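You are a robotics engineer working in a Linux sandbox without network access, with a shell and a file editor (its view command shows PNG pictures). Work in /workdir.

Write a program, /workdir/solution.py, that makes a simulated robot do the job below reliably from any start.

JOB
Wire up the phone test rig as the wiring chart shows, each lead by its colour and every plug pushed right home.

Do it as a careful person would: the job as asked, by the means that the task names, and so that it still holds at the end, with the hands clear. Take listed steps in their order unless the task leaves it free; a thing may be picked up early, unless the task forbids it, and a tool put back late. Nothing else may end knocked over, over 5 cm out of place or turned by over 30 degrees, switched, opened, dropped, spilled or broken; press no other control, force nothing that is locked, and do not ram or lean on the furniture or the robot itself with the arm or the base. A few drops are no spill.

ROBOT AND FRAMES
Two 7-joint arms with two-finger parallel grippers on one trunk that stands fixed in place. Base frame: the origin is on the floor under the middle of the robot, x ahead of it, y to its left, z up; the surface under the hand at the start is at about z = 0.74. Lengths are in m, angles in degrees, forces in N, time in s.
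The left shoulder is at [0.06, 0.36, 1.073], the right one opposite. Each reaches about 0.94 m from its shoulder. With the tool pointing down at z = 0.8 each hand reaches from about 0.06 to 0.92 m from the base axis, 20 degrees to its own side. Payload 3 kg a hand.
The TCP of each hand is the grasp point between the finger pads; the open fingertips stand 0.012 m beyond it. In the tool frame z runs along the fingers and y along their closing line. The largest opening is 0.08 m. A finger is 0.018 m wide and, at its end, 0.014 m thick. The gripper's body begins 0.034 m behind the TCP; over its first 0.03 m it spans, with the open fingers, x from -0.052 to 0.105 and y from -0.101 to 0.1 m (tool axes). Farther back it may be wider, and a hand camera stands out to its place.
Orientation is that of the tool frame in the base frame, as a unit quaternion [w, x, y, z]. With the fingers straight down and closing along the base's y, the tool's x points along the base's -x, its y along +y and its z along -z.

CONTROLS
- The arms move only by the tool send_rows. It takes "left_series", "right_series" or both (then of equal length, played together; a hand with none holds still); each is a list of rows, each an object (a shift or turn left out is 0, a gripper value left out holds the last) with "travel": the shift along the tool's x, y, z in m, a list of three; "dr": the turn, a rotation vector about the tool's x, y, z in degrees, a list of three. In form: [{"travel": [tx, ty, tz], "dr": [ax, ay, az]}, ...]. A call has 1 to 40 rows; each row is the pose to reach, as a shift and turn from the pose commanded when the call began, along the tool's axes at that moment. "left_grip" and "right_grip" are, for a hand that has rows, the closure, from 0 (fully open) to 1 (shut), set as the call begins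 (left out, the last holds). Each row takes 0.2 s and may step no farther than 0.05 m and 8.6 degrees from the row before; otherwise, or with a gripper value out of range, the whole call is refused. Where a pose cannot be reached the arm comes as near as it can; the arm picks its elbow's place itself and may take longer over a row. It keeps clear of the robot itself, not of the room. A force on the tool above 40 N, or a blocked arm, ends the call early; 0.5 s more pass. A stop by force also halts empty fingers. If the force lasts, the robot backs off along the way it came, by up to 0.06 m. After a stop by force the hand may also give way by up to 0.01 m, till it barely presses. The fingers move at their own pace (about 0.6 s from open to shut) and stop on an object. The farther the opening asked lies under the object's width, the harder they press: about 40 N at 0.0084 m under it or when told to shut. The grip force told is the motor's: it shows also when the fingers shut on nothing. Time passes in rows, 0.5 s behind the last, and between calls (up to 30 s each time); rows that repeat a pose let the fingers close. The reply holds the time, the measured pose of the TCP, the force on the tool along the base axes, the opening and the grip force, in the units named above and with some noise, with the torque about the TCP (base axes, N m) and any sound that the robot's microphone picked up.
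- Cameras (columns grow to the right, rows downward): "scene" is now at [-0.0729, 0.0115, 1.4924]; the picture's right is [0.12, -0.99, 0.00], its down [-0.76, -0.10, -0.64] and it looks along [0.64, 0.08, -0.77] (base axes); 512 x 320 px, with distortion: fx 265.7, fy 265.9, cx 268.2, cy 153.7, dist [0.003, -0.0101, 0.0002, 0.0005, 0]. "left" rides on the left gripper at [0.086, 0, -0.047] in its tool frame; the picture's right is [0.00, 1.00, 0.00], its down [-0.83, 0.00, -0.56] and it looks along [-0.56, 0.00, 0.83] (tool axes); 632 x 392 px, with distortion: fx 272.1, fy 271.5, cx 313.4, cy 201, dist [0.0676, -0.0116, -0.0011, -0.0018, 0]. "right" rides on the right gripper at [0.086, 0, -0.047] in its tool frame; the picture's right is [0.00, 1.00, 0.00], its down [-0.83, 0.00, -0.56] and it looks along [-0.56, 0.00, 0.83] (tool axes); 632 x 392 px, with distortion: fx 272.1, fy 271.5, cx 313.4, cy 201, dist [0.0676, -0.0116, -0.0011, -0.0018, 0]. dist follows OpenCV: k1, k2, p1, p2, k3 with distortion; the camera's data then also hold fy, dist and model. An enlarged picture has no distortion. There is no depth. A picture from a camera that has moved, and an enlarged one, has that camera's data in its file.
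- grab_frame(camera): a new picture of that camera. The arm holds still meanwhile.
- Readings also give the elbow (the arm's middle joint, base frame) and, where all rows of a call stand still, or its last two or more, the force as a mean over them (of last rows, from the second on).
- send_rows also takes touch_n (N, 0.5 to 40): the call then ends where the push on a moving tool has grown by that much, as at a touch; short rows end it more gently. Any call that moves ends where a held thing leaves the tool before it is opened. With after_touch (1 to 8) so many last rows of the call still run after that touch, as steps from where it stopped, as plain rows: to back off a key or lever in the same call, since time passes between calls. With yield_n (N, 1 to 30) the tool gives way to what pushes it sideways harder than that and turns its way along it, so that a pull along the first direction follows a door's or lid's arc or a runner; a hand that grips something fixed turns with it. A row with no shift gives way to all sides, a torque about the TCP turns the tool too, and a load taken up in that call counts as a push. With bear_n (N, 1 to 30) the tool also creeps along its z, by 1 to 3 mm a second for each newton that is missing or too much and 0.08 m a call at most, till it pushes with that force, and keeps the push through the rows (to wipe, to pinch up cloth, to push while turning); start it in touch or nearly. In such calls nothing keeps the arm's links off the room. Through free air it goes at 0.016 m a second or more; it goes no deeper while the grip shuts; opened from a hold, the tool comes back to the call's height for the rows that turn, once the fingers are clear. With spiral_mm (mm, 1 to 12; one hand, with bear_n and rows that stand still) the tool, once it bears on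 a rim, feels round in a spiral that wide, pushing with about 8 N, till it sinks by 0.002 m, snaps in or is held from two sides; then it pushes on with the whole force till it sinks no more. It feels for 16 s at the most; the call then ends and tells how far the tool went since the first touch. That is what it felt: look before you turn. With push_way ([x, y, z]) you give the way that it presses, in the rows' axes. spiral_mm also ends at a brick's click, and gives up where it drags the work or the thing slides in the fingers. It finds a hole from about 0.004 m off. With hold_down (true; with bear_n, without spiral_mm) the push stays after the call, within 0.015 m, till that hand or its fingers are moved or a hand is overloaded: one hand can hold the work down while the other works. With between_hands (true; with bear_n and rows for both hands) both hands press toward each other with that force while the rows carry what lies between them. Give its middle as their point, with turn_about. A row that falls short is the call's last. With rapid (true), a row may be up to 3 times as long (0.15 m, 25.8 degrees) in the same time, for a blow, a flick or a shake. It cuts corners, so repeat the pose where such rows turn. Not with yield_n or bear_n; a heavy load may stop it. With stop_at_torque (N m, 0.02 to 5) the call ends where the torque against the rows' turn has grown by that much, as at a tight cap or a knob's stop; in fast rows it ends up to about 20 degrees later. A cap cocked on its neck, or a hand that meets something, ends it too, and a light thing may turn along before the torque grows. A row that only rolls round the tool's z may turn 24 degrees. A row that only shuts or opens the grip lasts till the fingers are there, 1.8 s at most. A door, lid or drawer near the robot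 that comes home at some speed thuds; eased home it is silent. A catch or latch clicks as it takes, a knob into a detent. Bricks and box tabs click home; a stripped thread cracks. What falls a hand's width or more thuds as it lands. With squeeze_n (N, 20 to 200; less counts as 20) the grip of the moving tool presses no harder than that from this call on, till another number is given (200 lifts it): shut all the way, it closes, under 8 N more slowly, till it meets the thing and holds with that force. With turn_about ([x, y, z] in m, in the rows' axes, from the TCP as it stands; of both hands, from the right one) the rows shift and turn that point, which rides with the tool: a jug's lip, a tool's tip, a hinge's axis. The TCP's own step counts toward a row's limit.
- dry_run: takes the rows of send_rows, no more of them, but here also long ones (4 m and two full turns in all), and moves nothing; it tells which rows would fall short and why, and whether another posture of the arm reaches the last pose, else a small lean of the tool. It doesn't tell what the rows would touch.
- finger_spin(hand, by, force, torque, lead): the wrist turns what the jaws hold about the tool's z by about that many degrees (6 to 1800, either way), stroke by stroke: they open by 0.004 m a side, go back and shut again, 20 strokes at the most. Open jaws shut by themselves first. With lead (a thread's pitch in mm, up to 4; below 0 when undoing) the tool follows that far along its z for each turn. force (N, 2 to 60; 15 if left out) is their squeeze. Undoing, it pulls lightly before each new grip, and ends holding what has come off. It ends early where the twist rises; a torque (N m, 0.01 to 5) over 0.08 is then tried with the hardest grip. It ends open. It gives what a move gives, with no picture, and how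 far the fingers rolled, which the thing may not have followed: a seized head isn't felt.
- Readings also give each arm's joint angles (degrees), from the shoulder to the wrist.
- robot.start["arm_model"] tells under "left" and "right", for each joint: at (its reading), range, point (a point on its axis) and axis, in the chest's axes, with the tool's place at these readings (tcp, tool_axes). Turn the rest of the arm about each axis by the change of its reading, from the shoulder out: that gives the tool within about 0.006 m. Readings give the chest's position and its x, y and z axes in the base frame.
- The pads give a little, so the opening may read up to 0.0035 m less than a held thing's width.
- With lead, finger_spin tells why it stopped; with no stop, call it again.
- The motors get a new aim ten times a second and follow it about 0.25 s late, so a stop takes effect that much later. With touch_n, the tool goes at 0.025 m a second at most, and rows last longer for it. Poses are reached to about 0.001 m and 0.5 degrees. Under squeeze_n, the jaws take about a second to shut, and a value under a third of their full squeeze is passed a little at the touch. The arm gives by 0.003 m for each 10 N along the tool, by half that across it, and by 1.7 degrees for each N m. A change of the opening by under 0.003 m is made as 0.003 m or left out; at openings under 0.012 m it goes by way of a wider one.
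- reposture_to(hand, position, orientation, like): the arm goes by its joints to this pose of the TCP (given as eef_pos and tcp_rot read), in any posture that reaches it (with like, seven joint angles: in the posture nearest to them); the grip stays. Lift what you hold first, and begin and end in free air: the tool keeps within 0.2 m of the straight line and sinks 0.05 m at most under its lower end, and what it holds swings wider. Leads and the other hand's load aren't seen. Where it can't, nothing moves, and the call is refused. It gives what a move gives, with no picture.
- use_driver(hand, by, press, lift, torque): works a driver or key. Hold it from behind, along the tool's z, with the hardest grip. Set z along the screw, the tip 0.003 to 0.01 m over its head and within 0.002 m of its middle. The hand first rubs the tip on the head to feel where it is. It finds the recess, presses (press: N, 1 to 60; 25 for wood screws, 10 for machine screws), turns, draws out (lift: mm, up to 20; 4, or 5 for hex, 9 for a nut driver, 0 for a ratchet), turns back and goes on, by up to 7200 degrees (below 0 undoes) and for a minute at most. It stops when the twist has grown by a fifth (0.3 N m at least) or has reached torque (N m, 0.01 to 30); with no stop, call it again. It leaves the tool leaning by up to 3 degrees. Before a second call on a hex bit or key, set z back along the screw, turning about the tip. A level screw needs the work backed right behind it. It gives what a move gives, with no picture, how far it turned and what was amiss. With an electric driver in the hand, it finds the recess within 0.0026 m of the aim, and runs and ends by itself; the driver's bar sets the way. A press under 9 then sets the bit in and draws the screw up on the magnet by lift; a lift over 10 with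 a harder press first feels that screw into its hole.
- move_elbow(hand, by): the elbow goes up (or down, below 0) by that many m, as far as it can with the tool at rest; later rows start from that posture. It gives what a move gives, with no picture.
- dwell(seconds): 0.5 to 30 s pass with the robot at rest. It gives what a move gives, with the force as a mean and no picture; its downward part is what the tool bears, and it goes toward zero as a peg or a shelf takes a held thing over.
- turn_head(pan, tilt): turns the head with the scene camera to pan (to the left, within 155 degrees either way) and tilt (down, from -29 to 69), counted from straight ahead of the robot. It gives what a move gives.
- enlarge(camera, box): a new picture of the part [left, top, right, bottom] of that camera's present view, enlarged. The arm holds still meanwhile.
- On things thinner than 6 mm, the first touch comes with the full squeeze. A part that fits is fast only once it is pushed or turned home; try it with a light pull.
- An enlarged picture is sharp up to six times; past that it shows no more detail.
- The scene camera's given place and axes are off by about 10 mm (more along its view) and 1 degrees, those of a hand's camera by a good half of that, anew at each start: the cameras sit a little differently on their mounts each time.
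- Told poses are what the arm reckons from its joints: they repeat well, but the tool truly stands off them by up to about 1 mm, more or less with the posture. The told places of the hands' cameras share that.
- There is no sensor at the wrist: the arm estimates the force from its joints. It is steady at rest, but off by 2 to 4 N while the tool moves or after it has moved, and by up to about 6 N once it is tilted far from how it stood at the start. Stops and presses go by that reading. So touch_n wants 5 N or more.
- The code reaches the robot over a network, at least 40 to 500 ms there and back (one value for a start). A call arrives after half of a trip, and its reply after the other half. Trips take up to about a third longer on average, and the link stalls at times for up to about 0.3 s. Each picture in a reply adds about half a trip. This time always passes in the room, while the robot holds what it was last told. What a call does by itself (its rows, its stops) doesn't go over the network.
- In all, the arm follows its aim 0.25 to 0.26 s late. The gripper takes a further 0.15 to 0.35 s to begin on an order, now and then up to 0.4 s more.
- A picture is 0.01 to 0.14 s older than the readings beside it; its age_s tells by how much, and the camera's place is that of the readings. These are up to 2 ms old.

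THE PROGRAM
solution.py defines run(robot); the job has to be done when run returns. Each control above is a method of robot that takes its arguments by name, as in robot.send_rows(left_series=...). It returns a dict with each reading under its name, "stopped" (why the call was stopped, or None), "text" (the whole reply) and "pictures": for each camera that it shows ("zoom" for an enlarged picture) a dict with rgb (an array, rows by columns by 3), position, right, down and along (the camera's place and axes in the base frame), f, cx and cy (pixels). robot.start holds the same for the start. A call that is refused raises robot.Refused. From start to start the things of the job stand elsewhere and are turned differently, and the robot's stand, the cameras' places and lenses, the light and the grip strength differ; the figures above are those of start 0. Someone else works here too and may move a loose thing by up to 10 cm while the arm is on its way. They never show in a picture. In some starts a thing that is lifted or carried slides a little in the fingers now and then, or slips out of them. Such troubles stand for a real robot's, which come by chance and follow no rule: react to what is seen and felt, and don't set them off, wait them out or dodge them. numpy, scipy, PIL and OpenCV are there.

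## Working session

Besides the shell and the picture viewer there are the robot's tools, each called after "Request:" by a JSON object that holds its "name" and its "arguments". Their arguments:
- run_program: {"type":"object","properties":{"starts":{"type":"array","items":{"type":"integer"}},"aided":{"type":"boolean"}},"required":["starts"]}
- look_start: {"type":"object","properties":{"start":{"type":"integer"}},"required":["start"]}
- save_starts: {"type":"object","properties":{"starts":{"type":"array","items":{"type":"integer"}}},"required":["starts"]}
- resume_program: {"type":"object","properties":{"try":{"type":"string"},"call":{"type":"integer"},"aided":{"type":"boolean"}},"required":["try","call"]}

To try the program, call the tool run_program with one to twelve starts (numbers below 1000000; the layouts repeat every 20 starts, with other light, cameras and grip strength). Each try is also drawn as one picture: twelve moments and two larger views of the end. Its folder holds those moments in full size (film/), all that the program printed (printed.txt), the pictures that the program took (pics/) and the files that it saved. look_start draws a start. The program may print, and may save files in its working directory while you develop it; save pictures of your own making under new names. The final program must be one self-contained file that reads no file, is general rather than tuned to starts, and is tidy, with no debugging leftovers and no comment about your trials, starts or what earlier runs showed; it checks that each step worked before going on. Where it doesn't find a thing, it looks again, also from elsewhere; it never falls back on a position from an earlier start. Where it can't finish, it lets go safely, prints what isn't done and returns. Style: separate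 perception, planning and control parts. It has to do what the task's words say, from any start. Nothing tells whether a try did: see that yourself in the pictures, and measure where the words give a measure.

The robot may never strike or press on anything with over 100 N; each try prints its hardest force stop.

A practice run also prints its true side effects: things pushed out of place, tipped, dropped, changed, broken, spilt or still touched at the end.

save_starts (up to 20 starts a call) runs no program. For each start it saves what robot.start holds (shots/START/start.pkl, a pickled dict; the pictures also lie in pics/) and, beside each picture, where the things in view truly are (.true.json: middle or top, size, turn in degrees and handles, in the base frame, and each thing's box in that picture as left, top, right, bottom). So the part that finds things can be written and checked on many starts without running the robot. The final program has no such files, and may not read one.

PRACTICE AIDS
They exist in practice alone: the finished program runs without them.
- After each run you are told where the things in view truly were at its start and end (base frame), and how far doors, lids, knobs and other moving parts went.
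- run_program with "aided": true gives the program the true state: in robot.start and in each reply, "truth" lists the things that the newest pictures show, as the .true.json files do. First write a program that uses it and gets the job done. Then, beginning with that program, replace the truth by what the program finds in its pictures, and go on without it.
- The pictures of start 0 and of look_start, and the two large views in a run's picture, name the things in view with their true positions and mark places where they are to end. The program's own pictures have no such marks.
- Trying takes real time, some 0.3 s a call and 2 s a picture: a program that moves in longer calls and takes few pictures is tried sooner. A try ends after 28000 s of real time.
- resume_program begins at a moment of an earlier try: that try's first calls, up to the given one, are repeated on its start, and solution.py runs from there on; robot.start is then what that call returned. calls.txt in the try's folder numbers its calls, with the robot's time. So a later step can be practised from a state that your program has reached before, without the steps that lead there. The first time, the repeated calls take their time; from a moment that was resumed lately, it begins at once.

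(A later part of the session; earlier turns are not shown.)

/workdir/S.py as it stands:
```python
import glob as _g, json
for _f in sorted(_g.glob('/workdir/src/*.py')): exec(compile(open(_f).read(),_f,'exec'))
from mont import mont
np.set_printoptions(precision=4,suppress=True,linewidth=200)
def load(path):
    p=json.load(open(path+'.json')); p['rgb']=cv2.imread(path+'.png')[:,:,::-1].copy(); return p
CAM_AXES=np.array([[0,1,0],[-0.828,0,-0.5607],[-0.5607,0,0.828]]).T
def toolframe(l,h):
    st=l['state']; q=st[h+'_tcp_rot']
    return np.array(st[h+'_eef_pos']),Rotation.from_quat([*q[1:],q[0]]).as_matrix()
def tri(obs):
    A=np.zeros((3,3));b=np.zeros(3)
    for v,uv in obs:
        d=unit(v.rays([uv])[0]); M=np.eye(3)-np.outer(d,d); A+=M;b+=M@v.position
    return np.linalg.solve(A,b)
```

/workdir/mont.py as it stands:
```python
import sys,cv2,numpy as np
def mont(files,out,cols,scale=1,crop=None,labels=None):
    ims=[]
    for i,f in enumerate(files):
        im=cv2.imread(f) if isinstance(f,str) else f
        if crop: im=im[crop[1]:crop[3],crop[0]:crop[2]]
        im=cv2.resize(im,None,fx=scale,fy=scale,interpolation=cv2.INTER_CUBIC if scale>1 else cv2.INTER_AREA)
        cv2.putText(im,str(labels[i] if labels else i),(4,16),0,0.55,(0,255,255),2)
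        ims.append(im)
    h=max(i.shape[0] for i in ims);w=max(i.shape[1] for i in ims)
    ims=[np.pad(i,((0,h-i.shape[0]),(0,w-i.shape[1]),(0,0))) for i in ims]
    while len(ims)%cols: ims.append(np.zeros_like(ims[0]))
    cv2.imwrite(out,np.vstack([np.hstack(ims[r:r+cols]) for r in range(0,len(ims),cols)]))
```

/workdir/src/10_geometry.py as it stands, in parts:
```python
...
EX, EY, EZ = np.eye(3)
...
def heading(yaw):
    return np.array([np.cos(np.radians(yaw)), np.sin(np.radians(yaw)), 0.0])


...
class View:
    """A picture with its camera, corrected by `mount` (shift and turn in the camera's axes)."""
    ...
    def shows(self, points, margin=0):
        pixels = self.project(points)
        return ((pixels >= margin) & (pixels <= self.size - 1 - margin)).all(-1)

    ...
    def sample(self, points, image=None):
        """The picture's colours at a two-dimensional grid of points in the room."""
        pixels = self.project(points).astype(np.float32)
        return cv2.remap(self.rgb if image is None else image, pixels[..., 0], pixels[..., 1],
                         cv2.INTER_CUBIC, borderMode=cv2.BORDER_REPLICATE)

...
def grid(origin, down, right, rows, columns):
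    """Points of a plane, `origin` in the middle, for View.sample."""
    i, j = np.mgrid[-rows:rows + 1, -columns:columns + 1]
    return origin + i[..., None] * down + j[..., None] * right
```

View /workdir/tmp/a.png

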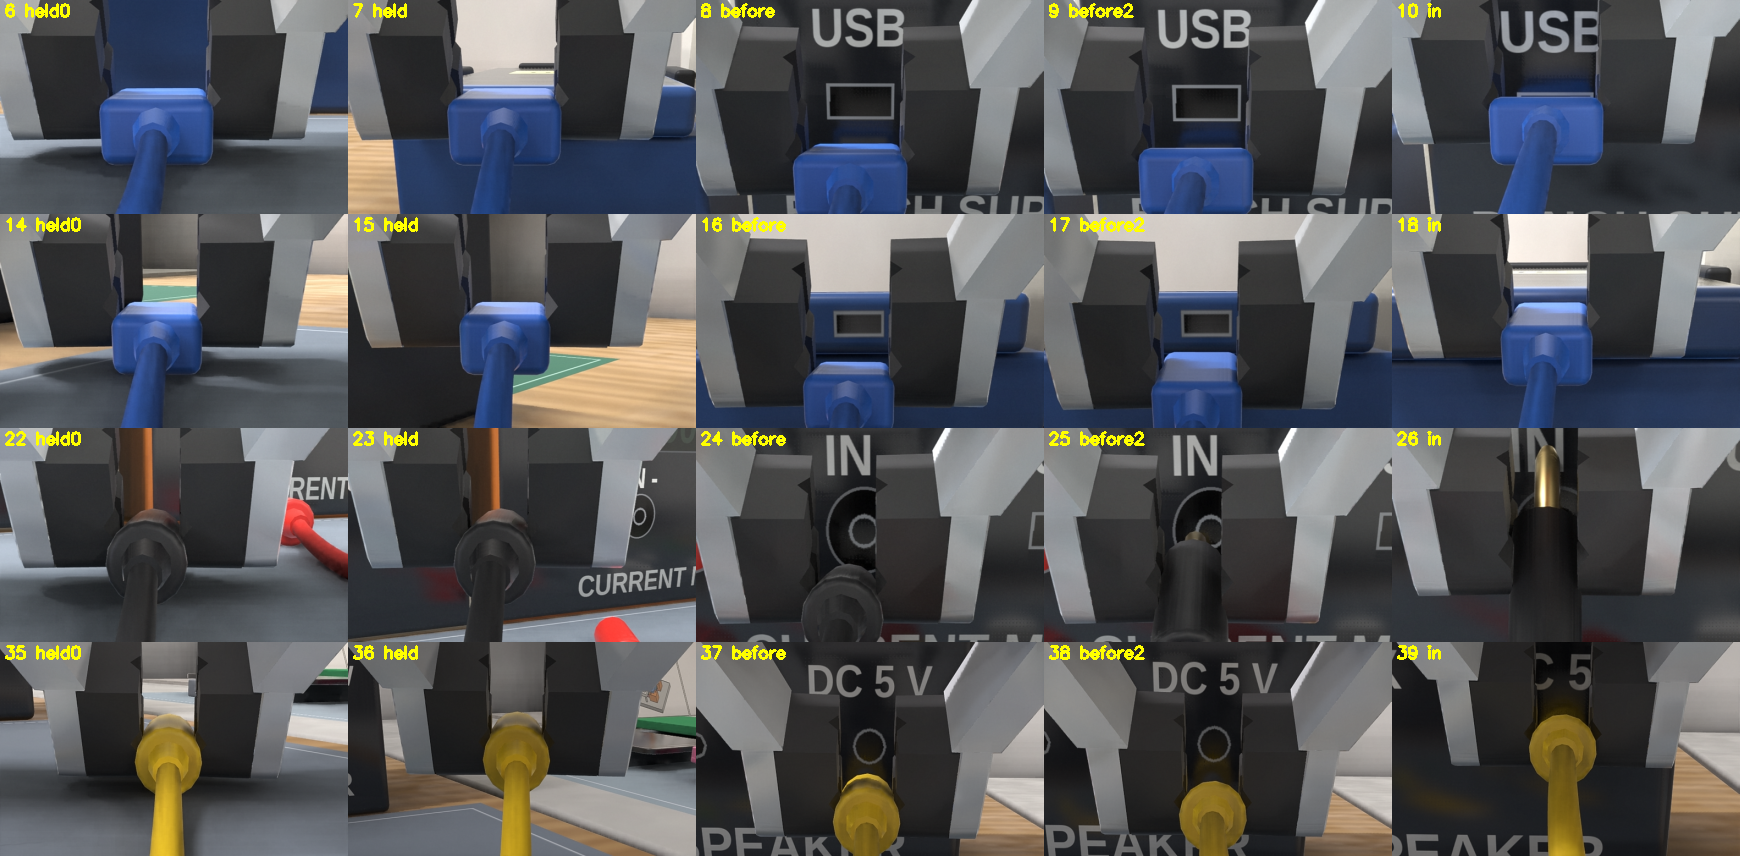

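```bash
cd /workdir && python3 -c "
from S import *
for r in ('005_start1','006_start1','003_start1'):
  try:
    L=pickle.load(open(f'runs/{r}/log.pkl','rb'))
    print(r,[(i,l.get('tag')) for i,l in enumerate(L)])
  except Exception as e: print(r,e)
L=pickle.load(open('runs/005_start1/log.pkl','rb'))
sel=[(i,l) for i,l in enumerate(L) if l['tag']!='cal'][:24]
mont([l['pic']['rgb'][::-1,::-1,::-1].copy() for i,l in sel],'tmp/a.png',4,0.7,labels=[f'{i} '+l['tag'] for i,l in sel])
"
```

```text
005_start1 [(0, 'cal'), (1, 'cal'), (2, 'cal'), (3, 'cal'), (4, 'cal'), (5, 'blue phone plug'), (6, 'blue usb plug'), (7, 'red banana plug'), (8, 'black banana plug'), (9, 'dev'), (10, 'dev'), (11, 'cal'), (12, 'cal'), (13, 'cal'), (14, 'cal'), (15, 'cal'), (16, 'white usb plug'), (17, 'white phone plug'), (18, 'yellow usb plug'), (19, 'yellow power plug'), (20, 'green'), (21, 'side'), (22, 'side'), (23, 'own'), (24, 'side')]
006_start1 [(0, 'cal'), (1, 'cal'), (2, 'cal'), (3, 'cal'), (4, 'cal'), (5, 'pre'), (6, 'held0'), (7, 'held'), (8, 'before'), (9, 'before'), (10, 'near'), (11, 'in'), (12, 'after'), (13, 'after'), (14, 'after'), (15, 'after')]
003_start1 [(0, ''), (1, ''), (2, ''), (3, ''), (4, ''), (5, ''), (6, ''), (7, ''), (8, ''), (9, ''), (10, ''), (11, ''), (12, ''), (13, ''), (14, '')]
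```

View /workdir/tmp/a.png

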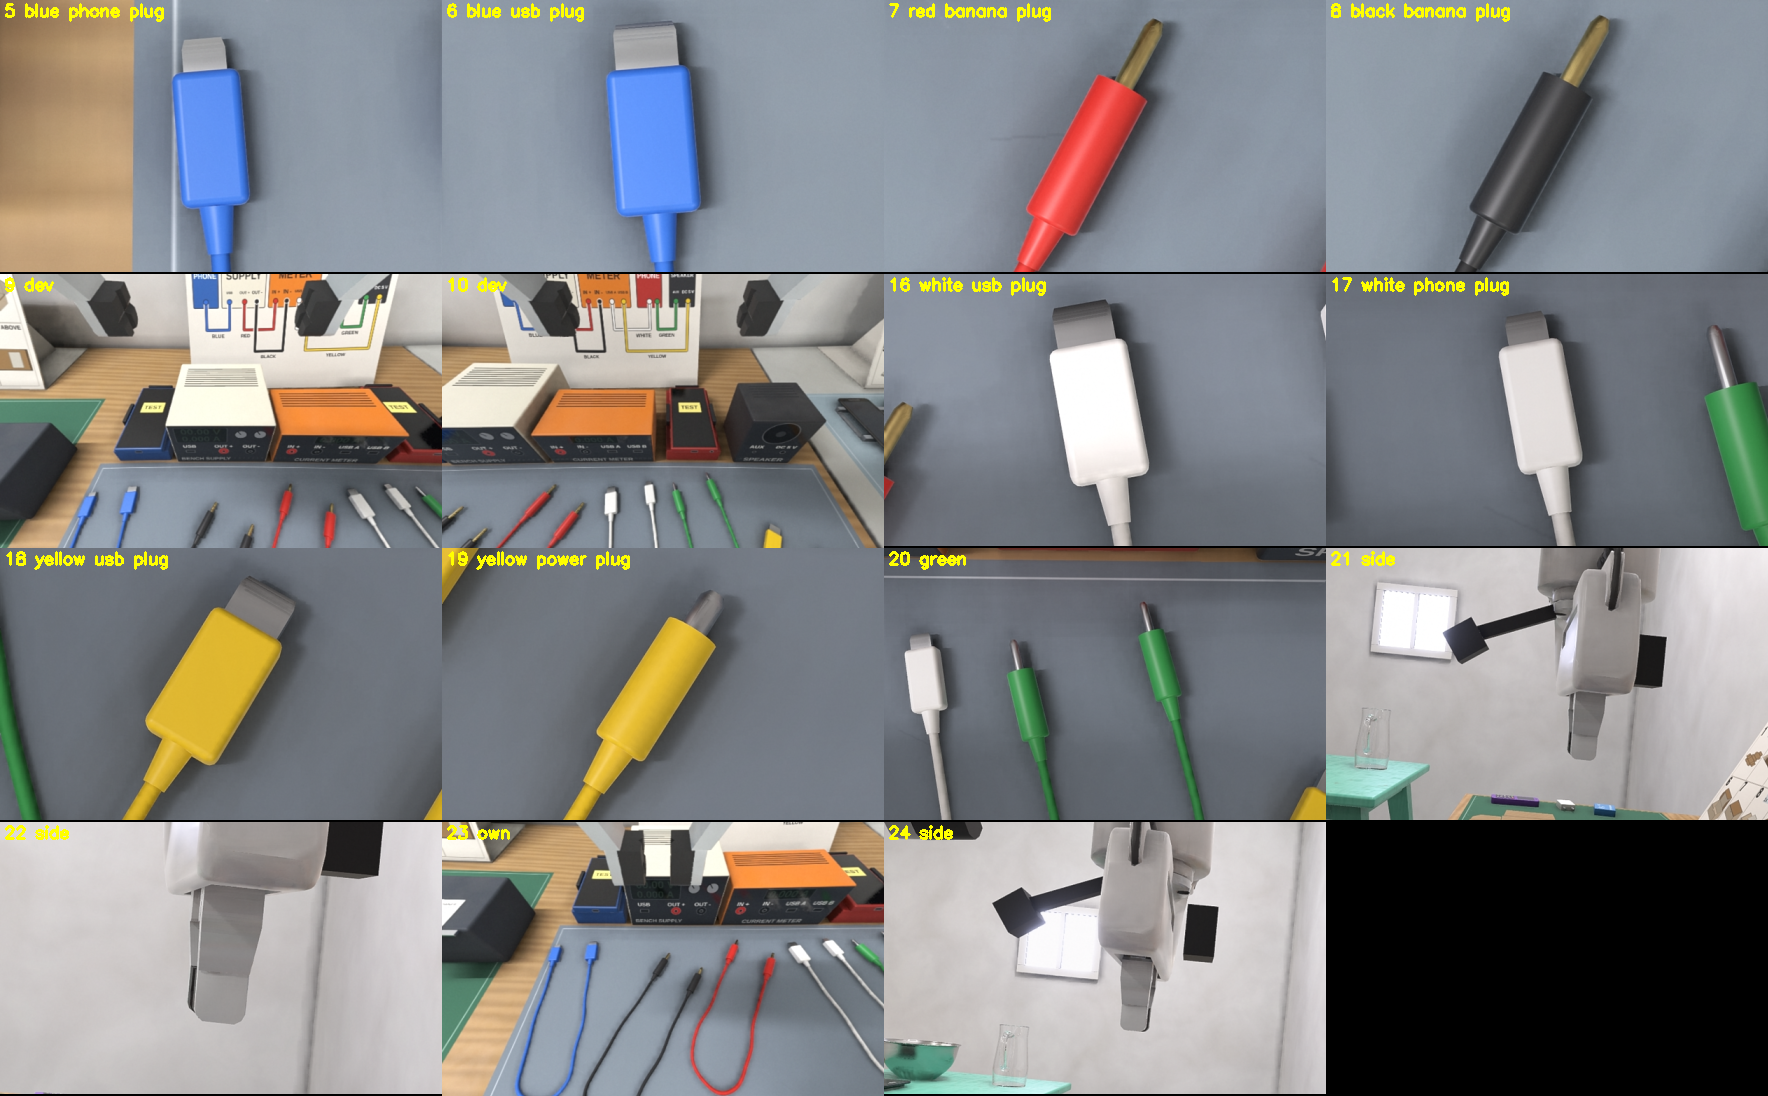

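```bash
cd /workdir && python3 -c "
from S import *
C=pickle.load(open('tmp/cal.pkl','rb'))
print(C.keys()); k=list(C)[0]; print(C[k])
for k in C: print(k, C[k][0], C[k][1][[0,5,11]].ravel())
"
cat > t8.py <<'E'
from S import *
C=pickle.load(open('tmp/cal.pkl','rb'))
for s in (0,1,3,4,10,17):
    L=pickle.load(open(f'runs/004_start{s}/log.pkl','rb'))
    for l in L:
        if l['tag']=='top':
            v=View(l['pic'],C[s,l['cam']][0]); out=[]
            bg=np.median(v.sample(grid(np.array([C[s,l['cam']][1][0,0]-0.15,v.position[1],0.74]),0.002*EX,0.002*EY,50,80)).reshape(-1,3),0)
            seen=set()
            for t in l['truth']:
                if 'plug' in t['name'] and v.shows(t['centre'],20):
                    c=t['name'].split()[0]
                    if c in seen: continue
                    seen.add(c)
                    a=heading(t['yaw']+90); n=np.cross(EZ,a)
                    p=np.median(v.sample(grid(np.array(t['centre'])+0.002*EZ,0.001*a,0.001*n,7,3)).reshape(-1,3),0)
                    out.append(f"{c} {p.astype(int)} {cv2.cvtColor(p.astype(np.uint8)[None,None],cv2.COLOR_RGB2HSV)[0,0,:2]}")
            print(s,l['cam'],'bg',bg.astype(int),*out)
E
python3 t8.py
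```

```text
dict_keys([(1, 'left'), (1, 'right'), (0, 'left'), (0, 'right'), (3, 'left'), (3, 'right'), (4, 'left'), (4, 'right'), (10, 'left'), (10, 'right'), (17, 'left'), (17, 'right')])
(array([-0.0001, -0.002 ,  0.0035, -0.004 ,  0.0003,  0.0075]), array([[ 0.7043,  0.3615,  0.7754],
       [ 0.7038,  0.2815,  0.7749],
       [ 0.7038,  0.2301,  0.7744],
       [ 0.7036,  0.1883,  0.7741],
       [ 0.7033,  0.1247,  0.7736],
       [ 0.7034,  0.0864,  0.774 ],
       [ 0.703 ,  0.0441,  0.7736],
       [ 0.7028,  0.0041,  0.7734],
       [ 0.7025, -0.0847,  0.7728],
       [ 0.7024, -0.1115,  0.7727],
       [ 0.7022, -0.1764,  0.7724],
       [ 0.702 , -0.2184,  0.7721]]))
(1, 'left') [-0.0001 -0.002   0.0035 -0.004   0.0003  0.0075] [ 0.7043  0.3615  0.7754  0.7034  0.0864  0.774   0.702  -0.2184  0.7721]
(1, 'right') [ 0.0009 -0.003  -0.0147 -0.0043 -0.0071 -0.0065] [ 0.7053  0.3594  0.7761  0.7049  0.0844  0.7758  0.7041 -0.2207  0.7756]
(0, 'left') [-0.0049  0.0002  0.0033  0.0019  0.0074 -0.005 ] [ 0.7048  0.2599  0.776   0.7052 -0.0155  0.7751  0.7057 -0.3206  0.774 ]
(0, 'right') [-0.0026  0.0007 -0.0117 -0.004  -0.0014  0.0195] [ 0.7137  0.2586  0.7778  0.7095 -0.0162  0.7766  0.7048 -0.3215  0.7748]
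(3, 'left') [ 0.0008  0.0017 -0.0028  0.0106 -0.0096  0.0017] [ 0.604   0.2596  0.7758  0.6048 -0.0157  0.7764  0.6056 -0.3206  0.7774]
(3, 'right') [ 0.0033  0.0008  0.0017 -0.0079 -0.0067  0.0007] [ 0.6047  0.2589  0.7764  0.6046 -0.0163  0.7762  0.6042 -0.321   0.7758]
(4, 'left') [ 0.0022  0.0005  0.0077 -0.013   0.0036  0.0242] [ 0.6562  0.3111  0.7777  0.655   0.0351  0.7755  0.6538 -0.2696  0.7731]
(4, 'right') [-0.0004 -0.0014 -0.0064 -0.0104  0.0082  0.0061] [ 0.656   0.3089  0.7777  0.6558  0.0336  0.7771  0.6553 -0.2711  0.7765]
(10, 'left') [ 0.0019 -0.0008  0.0127  0.0058  0.002  -0.0032] [ 0.604   0.1605  0.7765  0.6046 -0.1149  0.7759  0.6048 -0.4197  0.7751]
(10, 'right') [ 0.001  -0.0038 -0.0044 -0.0136 -0.0043 -0.0085] [ 0.6078  0.16    0.7786  0.6063 -0.1154  0.7771  0.6043 -0.42    0.7757]
(17, 'left') [ 0.0069 -0.0018  0.0036  0.0025  0.0014 -0.0008] [ 0.6544  0.2098  0.7763  0.6548 -0.0656  0.7768  0.6546 -0.3703  0.7771]
(17, 'right') [ 0.0016  0.0021 -0.0027 -0.006  -0.0005 -0.0079] [ 0.6533  0.209   0.7751  0.6541 -0.0662  0.7761  0.6551 -0.3714  0.7771]
0 left bg [129 129 128] blue [ 83 124 197] [109 148] red [153  37  30] [  2 205] black [80 76 71] [17 29] white [155 144 130] [17 41]
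0 right bg [127 125 121] red [213  83  72] [  2 169] black [131 129 125] [20 12] white [255 242 221] [19 34] yellow [255 203  53] [ 22 202]
1 left bg [146 156 169] blue [108 158 255] [110 147] red [171  49  44] [  1 189] black [62 63 65] [110  12] white [196 194 189] [21  9]
1 right bg [124 131 140] red [200  64  60] [  1 178] black [69 67 68] [165   7] white [255 251 250] [6 5] yellow [240 198  45] [ 24 207]
3 left bg [120 123 133] blue [ 81 120 205] [111 154] red [140  31  28] [  1 204] black [48 46 47] [165  11] white [161 152 148] [ 9 21]
3 right bg [126 129 138] red [198  59  55] [  1 184] black [75 68 69] [176  24] white [255 255 251] [30  4] yellow [255 204  47] [ 23 208]
4 left bg [123 127 139] blue [ 84 127 218] [110 157] red [190  58  55] [  1 181] black [53 50 51] [170  14] white [204 194 191] [ 7 16]
4 right bg [106 114 124] red [180  54  52] [  0 181] black [46 44 46] [150  11] white [238 234 233] [6 5] yellow [217 183  55] [ 24 190]
10 left bg [122 126 130] blue [122 150 216] [111 111] red [216  68  61] [  1 183] black [48 46 44] [15 21] white [229 219 205] [18 27]
10 right bg [108 111 114] red [187  76  71] [  1 158] white [237 230 223] [15 15] yellow [201 160  31] [ 23 216]
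17 left bg [153 155 160] blue [102 153 247] [109 150] red [249  93  86] [  1 167] black [92 88 87] [ 6 14] white [255 255 250] [30  5]
17 right bg [152 143 141] red [205  55  46] [  2 198] white [255 255 247] [30  8] yellow [255 214  63] [ 24 192]
```

```bash
cd /workdir && cat > t9.py <<'E'
from S import *
C=pickle.load(open('tmp/cal.pkl','rb'))
TINTS={"blue":(-0.34,0.40),"red":(1.0,-0.08),"yellow":(0.2,-1.2),"green":(-0.7,-0.62)}
def tint_of(rgb):
    logs=np.log(rgb.astype(np.float32)+8)
    return logs[...,[0,2]]-logs[...,1:2]
def scores(rgb,cast,step):
    tint=tint_of(rgb)-cast
    out={}
    for c,p in TINTS.items():
        p=np.array(p); out[c]=(tint@p-1.2*abs(tint@[p[1],-p[0]]))/(p@p)
    grey=rgb.min(2); k=int(0.016/step)*2+1
    g=cv2.cvtColor(rgb,cv2.COLOR_RGB2GRAY)
    light=np.log((grey+8.0)/(cv2.medianBlur(g,k)+8.0))
    dark=np.log((rgb.max(2)+8.0)/(cv2.medianBlur(g,k)+8.0))
    ch=np.maximum(np.linalg.norm(tint,axis=-1)-0.2,0)
    out['white']=light/0.35-2*ch; out['black']=-dark/0.65-2*ch
    return {c:np.clip(s*1.5-0.25,0,1) for c,s in out.items()}
ims=[]
COL={'blue':(255,80,0),'red':(0,0,255),'yellow':(0,220,255),'green':(0,200,0),'white':(255,255,255),'black':(255,0,255)}
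for s in (0,3,4,10,17):
    L=pickle.load(open(f'runs/004_start{s}/log.pkl','rb'))
    for l in L:
        if l['tag']=='top':
            v=View(l['pic'],C[s,l['cam']][0]); fx=C[s,l['cam']][1][5,0]
            P=grid(np.array([fx-0.17,v.position[1],0.745]),-0.001*EX,-0.001*EY,170,320)
            rgb=v.sample(P)
            cast=np.median(tint_of(rgb[30:250,170:470]).reshape(-1,2),0)-[-0.03,0.05]
            sc=scores(rgb,cast,0.001)
            im=sum(sc[c][...,None]*np.array(COL[c]) for c in sc).clip(0,255).astype(np.uint8)
            ims.append(np.hstack([rgb[...,::-1],im]))
mont(ims,'tmp/a.png',2,0.75)
E
python3 t9.py
```

```text
(no output)
```

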